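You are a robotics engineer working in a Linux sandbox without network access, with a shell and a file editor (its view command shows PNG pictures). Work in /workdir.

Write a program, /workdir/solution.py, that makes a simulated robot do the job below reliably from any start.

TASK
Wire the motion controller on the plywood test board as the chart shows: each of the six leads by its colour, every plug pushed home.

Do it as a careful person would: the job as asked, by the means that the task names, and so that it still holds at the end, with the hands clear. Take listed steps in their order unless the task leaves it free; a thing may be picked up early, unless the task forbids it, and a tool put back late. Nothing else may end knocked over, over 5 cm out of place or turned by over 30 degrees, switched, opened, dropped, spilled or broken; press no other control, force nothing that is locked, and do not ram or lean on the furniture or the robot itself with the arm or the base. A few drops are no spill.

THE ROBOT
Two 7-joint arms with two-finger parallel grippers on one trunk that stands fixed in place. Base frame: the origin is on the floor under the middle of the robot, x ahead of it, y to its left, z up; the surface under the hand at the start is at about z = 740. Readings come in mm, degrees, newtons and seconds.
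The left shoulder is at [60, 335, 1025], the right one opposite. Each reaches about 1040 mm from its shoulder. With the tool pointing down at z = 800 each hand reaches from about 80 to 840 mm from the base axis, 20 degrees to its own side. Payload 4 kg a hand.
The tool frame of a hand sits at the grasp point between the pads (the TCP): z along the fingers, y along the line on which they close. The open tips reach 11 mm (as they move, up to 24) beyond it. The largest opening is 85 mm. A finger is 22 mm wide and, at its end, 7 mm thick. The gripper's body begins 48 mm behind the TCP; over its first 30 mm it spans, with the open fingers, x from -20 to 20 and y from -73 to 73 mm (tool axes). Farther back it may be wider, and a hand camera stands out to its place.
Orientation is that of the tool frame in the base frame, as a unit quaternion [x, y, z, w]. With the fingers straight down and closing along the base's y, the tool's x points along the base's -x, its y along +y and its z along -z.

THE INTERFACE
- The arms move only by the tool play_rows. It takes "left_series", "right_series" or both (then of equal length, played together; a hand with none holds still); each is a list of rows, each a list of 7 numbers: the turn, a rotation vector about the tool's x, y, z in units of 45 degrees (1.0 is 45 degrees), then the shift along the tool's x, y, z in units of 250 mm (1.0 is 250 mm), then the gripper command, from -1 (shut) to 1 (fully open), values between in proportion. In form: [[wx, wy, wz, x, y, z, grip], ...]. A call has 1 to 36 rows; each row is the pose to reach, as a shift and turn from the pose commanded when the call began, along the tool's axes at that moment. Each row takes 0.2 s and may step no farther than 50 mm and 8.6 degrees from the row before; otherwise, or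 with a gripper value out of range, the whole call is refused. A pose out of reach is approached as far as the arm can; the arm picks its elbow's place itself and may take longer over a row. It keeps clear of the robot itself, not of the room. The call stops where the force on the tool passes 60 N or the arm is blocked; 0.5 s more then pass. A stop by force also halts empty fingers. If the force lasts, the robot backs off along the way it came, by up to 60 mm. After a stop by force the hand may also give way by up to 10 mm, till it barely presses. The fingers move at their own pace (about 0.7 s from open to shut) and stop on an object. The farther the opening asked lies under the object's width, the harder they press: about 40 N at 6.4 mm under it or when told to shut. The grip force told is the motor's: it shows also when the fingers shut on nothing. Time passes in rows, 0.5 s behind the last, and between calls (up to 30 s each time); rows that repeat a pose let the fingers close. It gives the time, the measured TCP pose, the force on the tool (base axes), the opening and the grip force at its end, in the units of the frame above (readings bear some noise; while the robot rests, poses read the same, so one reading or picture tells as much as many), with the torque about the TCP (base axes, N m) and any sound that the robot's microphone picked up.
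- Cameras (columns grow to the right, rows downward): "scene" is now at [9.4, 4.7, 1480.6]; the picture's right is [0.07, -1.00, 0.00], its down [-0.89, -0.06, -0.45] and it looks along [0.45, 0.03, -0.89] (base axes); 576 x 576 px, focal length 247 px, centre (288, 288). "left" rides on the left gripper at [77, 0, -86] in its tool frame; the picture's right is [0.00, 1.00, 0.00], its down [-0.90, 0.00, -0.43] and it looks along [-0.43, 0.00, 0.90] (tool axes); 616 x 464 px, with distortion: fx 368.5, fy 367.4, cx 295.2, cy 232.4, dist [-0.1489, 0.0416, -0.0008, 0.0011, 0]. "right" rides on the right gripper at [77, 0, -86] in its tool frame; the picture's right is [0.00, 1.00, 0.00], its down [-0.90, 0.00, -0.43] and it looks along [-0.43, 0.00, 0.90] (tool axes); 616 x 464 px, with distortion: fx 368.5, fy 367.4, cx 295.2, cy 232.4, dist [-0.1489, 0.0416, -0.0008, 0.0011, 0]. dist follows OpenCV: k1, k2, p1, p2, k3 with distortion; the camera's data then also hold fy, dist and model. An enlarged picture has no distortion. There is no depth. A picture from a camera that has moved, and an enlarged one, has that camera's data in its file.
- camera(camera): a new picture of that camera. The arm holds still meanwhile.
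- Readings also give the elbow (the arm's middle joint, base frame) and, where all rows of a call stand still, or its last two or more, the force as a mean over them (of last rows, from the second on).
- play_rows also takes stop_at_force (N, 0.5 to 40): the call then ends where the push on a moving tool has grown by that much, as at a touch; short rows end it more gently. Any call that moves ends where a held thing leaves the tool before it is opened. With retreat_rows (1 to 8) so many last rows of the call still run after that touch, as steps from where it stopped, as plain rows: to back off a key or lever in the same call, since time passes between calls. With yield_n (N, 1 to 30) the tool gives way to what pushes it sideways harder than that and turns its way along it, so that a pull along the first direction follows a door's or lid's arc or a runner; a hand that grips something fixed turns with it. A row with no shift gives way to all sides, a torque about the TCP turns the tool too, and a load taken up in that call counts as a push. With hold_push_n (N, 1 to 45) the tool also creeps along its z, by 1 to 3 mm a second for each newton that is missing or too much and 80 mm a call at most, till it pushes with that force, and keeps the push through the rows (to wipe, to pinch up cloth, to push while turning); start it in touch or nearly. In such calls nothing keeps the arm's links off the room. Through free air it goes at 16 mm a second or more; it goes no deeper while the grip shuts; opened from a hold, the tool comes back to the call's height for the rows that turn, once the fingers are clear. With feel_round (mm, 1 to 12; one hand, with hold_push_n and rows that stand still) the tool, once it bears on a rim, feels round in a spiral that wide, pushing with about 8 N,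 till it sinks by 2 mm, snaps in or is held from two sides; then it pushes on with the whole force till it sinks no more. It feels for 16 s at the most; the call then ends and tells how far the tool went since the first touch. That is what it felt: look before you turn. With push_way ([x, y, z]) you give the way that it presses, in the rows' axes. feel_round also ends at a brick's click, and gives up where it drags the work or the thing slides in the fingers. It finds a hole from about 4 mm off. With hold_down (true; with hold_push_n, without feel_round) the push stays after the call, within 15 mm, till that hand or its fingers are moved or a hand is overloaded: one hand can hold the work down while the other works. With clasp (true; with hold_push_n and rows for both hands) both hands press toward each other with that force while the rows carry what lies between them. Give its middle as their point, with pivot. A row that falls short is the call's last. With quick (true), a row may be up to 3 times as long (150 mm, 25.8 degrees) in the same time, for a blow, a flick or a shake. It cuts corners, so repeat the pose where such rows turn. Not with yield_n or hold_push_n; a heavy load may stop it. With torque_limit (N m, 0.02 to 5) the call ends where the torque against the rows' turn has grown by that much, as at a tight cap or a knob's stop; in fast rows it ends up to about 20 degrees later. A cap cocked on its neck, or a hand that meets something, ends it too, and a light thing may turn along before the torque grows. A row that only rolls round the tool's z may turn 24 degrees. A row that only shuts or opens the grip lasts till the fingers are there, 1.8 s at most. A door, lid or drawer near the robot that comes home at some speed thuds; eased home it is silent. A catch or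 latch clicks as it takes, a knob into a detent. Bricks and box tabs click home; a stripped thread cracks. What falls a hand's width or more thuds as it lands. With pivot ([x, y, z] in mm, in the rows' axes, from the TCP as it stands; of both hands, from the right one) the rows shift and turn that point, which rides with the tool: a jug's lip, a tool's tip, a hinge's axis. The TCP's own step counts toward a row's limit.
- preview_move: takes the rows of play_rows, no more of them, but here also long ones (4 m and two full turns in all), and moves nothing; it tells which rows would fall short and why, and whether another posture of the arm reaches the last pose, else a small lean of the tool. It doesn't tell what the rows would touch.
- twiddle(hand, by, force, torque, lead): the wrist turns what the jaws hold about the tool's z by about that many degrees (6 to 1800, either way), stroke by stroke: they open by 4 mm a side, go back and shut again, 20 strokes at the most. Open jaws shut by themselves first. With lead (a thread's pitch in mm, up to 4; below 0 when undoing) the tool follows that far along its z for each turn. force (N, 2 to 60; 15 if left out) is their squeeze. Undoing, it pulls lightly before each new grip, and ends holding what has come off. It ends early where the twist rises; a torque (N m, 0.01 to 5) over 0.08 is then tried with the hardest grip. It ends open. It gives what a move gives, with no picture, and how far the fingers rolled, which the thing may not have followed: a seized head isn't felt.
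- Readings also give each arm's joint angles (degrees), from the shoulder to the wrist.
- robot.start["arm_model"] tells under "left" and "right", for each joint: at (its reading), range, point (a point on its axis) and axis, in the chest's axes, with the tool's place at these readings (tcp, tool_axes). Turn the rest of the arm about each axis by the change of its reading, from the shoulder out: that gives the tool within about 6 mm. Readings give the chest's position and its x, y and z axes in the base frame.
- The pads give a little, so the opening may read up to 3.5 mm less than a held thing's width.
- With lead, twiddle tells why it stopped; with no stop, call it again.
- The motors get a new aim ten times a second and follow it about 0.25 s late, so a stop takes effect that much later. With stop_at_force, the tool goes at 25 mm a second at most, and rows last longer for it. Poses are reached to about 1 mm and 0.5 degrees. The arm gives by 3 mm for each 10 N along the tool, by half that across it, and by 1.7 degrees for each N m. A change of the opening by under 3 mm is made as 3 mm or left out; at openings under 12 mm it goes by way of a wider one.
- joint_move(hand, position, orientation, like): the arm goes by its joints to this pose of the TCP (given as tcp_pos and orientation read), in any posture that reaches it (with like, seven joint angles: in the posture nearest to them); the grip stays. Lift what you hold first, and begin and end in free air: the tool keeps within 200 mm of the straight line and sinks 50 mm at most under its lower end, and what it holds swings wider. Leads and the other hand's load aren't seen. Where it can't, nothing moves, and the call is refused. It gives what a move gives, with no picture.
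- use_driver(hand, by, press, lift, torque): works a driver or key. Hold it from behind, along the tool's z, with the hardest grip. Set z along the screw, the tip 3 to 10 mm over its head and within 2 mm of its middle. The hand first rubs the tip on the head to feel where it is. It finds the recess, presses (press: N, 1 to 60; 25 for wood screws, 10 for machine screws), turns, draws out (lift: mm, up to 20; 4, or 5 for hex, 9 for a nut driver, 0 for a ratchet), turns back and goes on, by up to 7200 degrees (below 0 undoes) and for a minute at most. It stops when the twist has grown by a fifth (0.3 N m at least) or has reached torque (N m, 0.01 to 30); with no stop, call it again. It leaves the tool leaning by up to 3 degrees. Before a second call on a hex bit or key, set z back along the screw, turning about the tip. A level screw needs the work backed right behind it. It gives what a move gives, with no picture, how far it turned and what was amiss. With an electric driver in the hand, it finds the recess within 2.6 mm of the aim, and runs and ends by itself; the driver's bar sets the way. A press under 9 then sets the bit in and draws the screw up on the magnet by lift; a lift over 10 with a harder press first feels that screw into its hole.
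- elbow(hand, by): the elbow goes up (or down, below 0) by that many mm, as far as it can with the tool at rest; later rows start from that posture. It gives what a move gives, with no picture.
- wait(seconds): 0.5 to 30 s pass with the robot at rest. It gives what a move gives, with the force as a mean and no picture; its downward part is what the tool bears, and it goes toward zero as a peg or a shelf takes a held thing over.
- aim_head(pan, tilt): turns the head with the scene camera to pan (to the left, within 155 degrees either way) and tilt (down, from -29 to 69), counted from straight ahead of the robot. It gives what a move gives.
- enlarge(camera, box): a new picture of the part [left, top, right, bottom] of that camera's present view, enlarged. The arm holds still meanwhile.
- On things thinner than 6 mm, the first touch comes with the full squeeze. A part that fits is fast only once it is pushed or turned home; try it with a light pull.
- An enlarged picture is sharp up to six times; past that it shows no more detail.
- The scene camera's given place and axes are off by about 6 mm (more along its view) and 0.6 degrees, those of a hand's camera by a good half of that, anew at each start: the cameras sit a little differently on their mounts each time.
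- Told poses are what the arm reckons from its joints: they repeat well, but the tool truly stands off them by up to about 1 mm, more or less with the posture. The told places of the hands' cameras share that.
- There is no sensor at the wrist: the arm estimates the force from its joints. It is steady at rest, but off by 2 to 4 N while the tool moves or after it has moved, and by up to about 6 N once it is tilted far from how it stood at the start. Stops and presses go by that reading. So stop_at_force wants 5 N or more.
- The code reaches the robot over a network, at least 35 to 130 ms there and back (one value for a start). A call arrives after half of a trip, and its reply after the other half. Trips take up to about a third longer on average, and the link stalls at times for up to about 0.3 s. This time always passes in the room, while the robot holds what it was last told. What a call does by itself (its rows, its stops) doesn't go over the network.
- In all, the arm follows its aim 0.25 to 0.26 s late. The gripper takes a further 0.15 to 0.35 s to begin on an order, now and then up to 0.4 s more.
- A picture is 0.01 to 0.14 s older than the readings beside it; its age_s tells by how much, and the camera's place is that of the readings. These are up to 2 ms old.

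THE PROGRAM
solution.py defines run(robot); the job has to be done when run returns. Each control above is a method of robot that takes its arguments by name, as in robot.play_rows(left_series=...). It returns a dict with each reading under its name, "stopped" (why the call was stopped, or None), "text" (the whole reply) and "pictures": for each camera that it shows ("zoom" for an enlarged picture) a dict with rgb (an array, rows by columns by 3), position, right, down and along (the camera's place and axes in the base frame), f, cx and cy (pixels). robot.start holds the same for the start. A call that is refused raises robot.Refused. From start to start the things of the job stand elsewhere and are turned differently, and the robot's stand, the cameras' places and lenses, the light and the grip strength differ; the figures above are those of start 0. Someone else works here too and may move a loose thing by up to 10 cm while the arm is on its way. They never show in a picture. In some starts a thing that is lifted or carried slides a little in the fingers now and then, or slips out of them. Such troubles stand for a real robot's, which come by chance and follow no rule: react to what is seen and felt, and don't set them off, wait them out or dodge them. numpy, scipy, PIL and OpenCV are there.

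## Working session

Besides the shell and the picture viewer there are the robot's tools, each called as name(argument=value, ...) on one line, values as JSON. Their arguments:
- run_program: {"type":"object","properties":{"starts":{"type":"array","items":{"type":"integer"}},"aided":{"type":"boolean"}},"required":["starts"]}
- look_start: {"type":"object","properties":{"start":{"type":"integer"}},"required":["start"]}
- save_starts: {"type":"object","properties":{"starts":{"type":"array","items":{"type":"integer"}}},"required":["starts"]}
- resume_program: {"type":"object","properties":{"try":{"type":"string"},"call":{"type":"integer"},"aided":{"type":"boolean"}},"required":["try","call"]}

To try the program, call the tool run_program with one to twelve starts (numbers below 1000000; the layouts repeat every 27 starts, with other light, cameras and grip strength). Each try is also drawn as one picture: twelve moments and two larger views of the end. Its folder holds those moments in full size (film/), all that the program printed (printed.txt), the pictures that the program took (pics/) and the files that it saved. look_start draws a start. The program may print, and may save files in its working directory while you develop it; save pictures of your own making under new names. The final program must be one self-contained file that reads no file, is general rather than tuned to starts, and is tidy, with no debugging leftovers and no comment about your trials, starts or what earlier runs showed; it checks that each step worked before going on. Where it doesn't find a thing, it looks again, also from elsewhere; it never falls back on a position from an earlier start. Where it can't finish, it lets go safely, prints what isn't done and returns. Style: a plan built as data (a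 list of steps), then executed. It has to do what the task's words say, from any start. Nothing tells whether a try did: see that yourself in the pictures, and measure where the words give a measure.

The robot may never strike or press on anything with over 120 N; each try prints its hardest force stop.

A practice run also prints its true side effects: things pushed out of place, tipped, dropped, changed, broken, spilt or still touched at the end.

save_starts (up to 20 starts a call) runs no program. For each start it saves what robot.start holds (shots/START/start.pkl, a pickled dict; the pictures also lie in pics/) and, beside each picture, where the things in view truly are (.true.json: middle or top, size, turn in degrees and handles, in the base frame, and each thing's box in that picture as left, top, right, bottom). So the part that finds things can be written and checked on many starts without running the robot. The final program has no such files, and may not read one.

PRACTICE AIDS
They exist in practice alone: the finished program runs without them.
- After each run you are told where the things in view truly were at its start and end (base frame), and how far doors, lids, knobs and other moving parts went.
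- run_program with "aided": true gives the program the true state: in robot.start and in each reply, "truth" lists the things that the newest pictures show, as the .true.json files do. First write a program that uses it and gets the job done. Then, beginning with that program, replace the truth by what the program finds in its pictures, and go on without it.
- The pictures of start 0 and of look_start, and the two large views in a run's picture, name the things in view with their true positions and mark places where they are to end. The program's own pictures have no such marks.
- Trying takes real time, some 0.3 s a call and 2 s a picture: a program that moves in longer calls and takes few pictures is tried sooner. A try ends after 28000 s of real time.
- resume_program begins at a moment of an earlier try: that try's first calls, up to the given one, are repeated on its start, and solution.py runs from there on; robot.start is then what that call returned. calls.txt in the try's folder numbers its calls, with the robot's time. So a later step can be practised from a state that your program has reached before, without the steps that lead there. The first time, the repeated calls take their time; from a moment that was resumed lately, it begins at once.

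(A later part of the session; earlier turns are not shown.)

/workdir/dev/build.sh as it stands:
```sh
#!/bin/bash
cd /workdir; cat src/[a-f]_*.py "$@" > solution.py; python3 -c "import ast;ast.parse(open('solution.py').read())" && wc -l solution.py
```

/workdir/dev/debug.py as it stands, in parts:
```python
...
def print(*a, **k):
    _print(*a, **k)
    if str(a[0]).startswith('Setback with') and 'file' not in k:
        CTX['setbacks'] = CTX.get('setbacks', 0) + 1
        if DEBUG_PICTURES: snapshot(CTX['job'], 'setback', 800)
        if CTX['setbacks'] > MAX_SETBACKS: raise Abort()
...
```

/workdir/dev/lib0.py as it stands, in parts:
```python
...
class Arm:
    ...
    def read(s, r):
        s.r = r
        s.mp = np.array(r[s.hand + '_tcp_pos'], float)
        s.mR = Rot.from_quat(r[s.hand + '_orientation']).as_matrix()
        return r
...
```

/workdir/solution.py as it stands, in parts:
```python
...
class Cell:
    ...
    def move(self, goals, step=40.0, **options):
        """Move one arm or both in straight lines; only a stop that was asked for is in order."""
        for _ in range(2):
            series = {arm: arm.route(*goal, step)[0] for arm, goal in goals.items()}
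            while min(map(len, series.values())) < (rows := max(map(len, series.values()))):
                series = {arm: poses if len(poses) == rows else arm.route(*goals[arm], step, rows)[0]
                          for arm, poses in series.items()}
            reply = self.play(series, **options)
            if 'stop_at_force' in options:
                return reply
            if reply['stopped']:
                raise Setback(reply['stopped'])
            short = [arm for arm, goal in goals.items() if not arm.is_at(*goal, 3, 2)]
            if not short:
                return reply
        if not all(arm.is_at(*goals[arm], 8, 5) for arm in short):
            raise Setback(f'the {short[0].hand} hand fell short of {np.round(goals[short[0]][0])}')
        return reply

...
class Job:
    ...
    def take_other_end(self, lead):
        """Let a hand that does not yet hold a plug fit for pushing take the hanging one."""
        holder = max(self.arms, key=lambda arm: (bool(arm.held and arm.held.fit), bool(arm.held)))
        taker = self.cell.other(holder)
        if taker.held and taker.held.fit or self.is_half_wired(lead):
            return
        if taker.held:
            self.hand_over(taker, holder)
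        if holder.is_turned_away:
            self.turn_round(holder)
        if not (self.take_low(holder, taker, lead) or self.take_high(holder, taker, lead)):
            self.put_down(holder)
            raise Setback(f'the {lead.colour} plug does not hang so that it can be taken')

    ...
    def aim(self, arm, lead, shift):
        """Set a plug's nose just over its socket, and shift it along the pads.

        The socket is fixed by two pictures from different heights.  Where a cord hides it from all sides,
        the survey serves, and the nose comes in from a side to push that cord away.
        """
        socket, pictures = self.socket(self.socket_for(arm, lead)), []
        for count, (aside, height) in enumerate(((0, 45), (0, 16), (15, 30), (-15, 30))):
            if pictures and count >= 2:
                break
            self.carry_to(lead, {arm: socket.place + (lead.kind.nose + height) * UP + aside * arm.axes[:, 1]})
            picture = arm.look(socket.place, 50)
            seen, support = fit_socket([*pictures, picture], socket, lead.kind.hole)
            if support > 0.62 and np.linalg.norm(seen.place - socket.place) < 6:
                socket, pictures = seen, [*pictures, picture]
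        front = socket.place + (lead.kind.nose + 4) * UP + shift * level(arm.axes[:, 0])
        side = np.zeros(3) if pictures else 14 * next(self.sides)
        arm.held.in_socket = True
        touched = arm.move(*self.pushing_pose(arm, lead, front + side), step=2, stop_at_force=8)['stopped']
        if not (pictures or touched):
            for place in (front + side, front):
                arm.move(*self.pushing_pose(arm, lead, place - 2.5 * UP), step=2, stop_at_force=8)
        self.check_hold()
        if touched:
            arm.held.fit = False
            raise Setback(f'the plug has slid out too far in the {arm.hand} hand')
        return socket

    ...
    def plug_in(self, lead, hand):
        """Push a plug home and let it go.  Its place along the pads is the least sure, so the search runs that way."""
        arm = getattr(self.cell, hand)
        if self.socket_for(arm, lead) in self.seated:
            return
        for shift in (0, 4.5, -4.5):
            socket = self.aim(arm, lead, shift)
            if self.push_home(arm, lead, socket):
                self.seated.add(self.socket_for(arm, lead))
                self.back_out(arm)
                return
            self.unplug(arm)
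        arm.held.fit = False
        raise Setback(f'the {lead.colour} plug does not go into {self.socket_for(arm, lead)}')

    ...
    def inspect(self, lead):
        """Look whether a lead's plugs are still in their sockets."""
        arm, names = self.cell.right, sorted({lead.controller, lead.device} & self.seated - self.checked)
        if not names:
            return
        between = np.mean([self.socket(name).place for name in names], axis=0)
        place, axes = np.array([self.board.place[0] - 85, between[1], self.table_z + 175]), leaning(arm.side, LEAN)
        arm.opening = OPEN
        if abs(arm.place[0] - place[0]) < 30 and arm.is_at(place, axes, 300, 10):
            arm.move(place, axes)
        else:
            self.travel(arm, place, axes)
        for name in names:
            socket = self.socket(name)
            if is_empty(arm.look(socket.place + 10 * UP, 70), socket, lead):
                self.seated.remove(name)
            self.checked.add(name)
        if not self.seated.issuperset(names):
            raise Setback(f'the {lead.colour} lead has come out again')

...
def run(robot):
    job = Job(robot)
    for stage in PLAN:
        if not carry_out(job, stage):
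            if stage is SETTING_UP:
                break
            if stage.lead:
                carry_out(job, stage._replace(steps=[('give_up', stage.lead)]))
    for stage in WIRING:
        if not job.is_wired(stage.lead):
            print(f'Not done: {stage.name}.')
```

View /tmp/b.png

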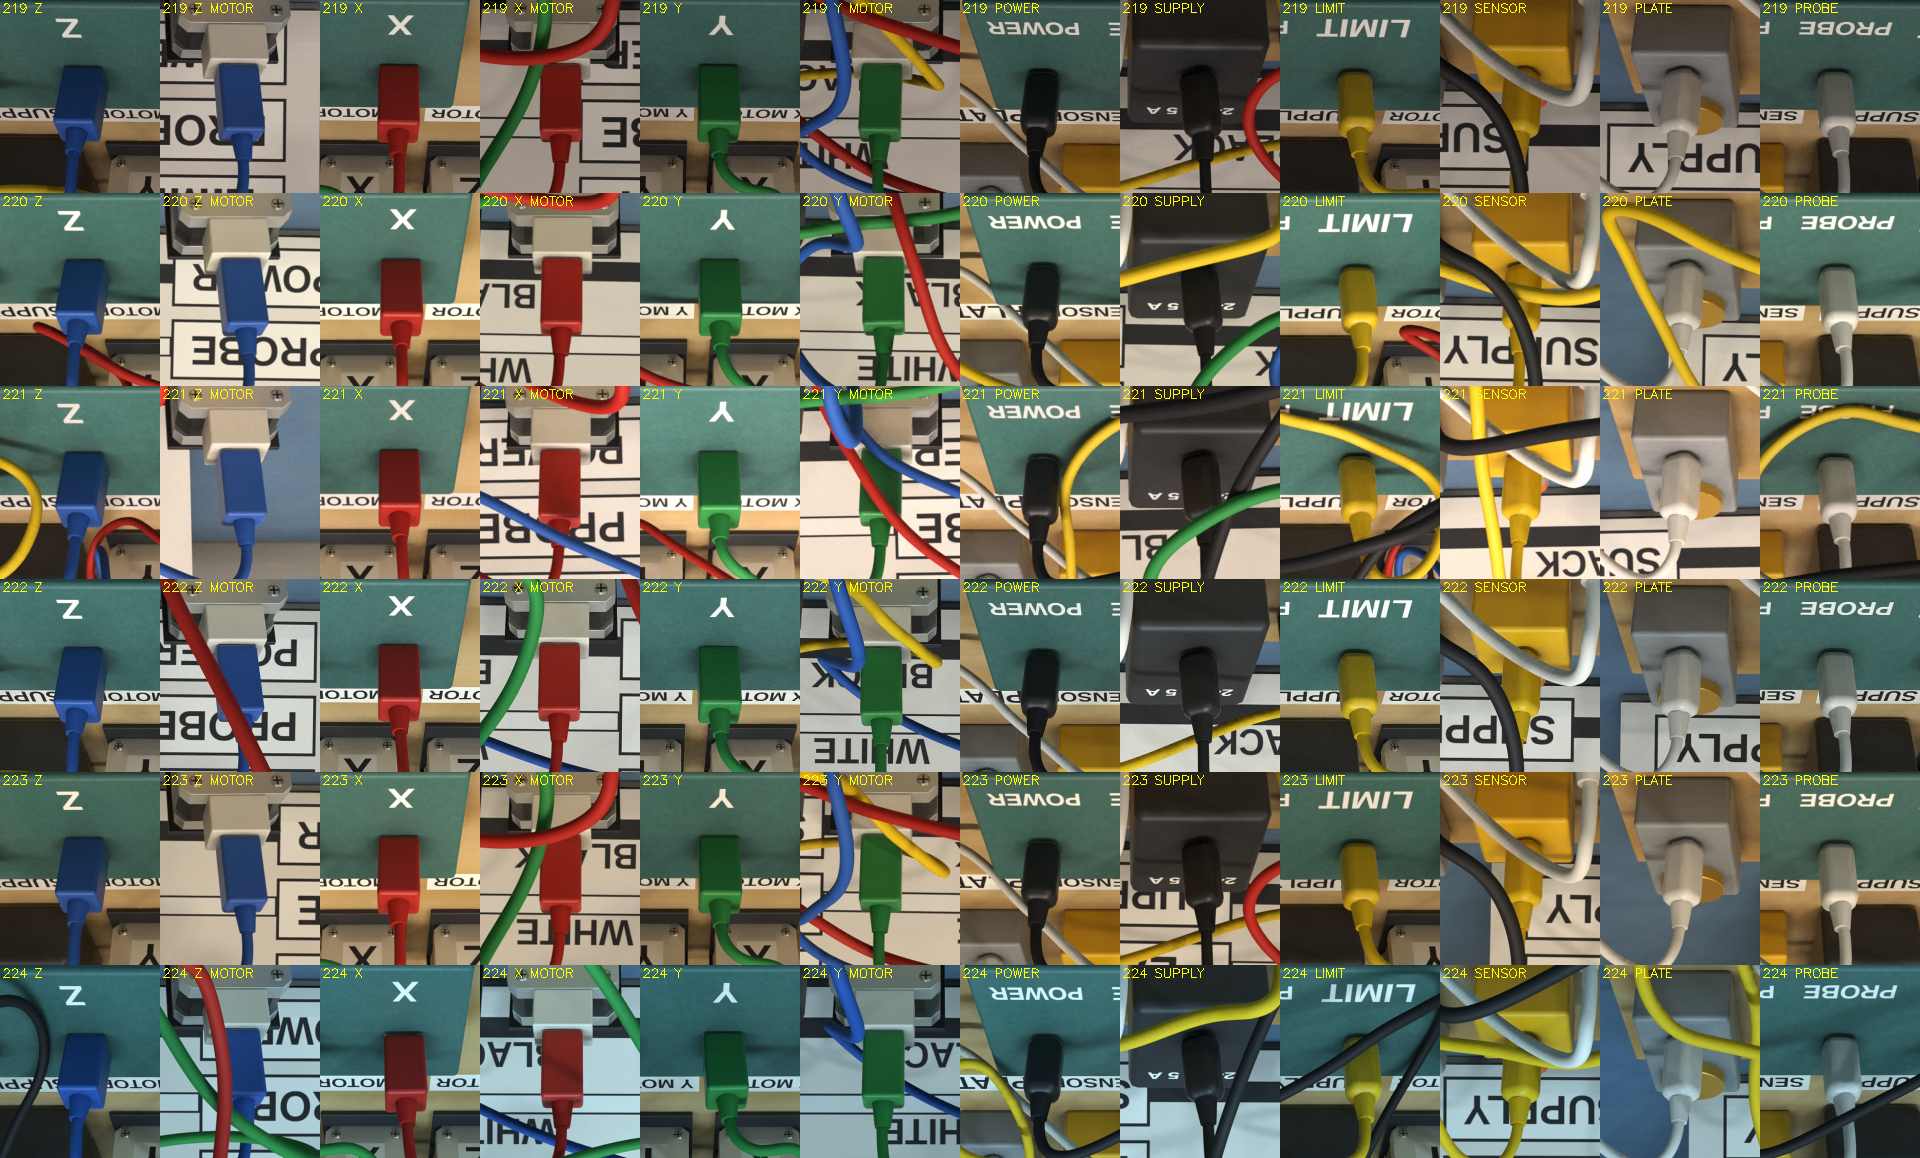

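View /tmp/a.png

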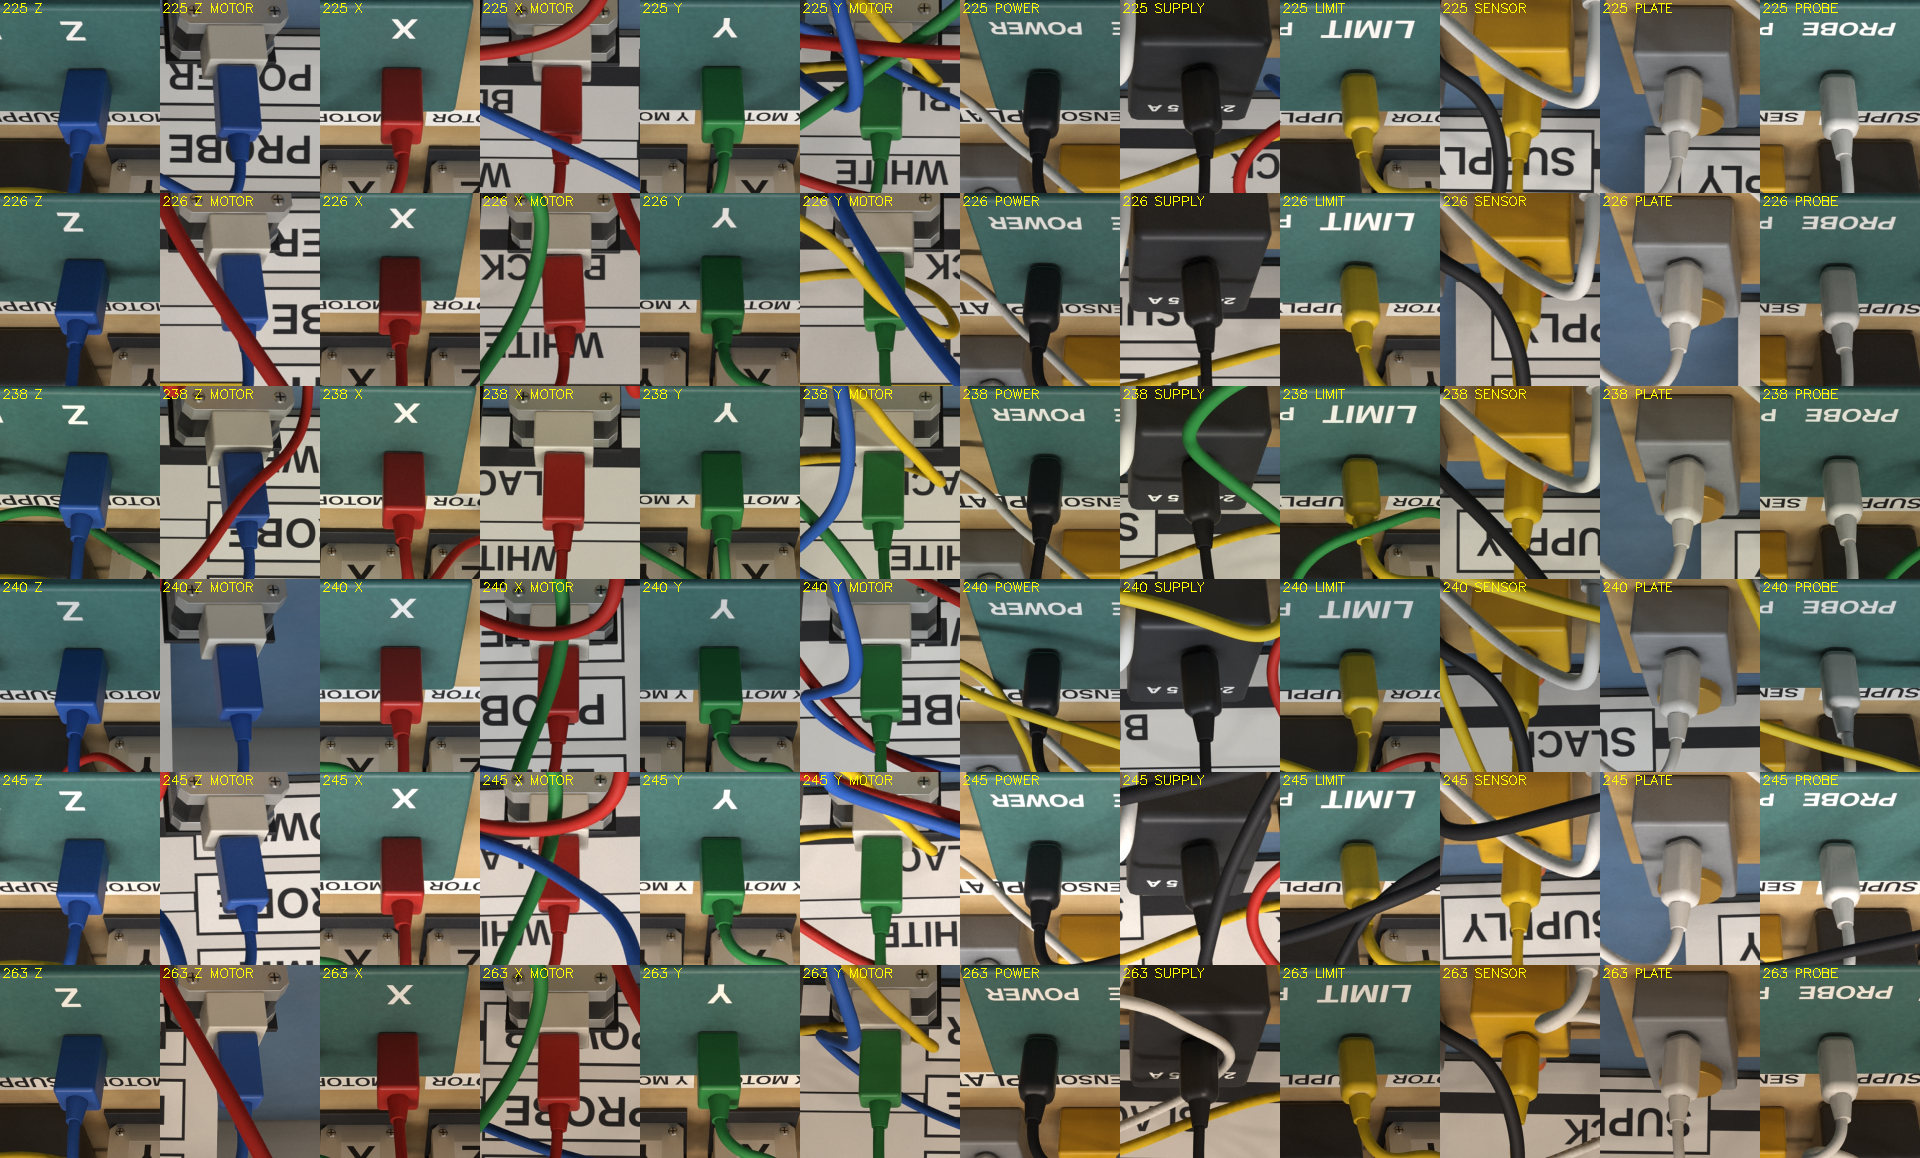

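```bash
cd /workdir && python3 - <<'EOF'
import cv2,glob,numpy as np,re,collections,filecmp
ims=[]
for s in (224,223):
    fs=sorted(glob.glob(f'runs/049_start{s}/pics/*_zoom.png'),key=lambda f:int(f.split('/')[-1].split('_')[0]))[-12:]
    im=cv2.imread(fs[2]); im=np.clip(im*1.3,0,255).astype('u1'); cv2.putText(im,f'{s} X',(4,20),0,0.7,(0,255,255),2); ims.append(im)
cv2.imwrite('/tmp/a.png',np.hstack(ims))
runs=[d for r in ('046','047','049') for d in sorted(glob.glob(f'runs/{r}_start*'))]
print(len(runs),'tries; same file:',all(filecmp.cmp(d+'/solution.py','solution.py',shallow=False) for d in runs))
kinds={'out of fingers':'left the tool|has slipped','slid':'has slid','any slip':'left the tool|has slipped|has slid','not takeable':'does not hang','no go':'does not go into','short':'fell short','blocked':'blocked','not done':'Not done','out again':'come out'}
for k,p in kinds.items():
    n=[len(re.findall(p,open(d+'/printed.txt').read())) for d in runs]; print(k,sum(n),'times in',sum(x>0 for x in n),'tries')
EOF
```

```text
31 tries; same file: True
out of fingers 34 times in 16 tries
slid 5 times in 5 tries
any slip 39 times in 17 tries
not takeable 3 times in 3 tries
no go 1 times in 1 tries
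short 1 times in 1 tries
blocked 3 times in 1 tries
not done 0 times in 0 tries
out again 0 times in 0 tries
```

View /tmp/a.png

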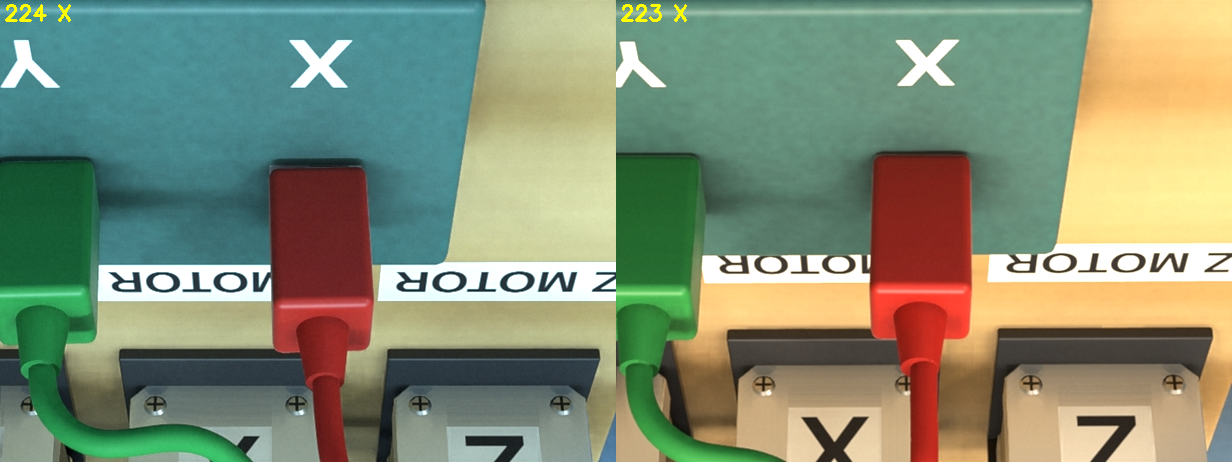

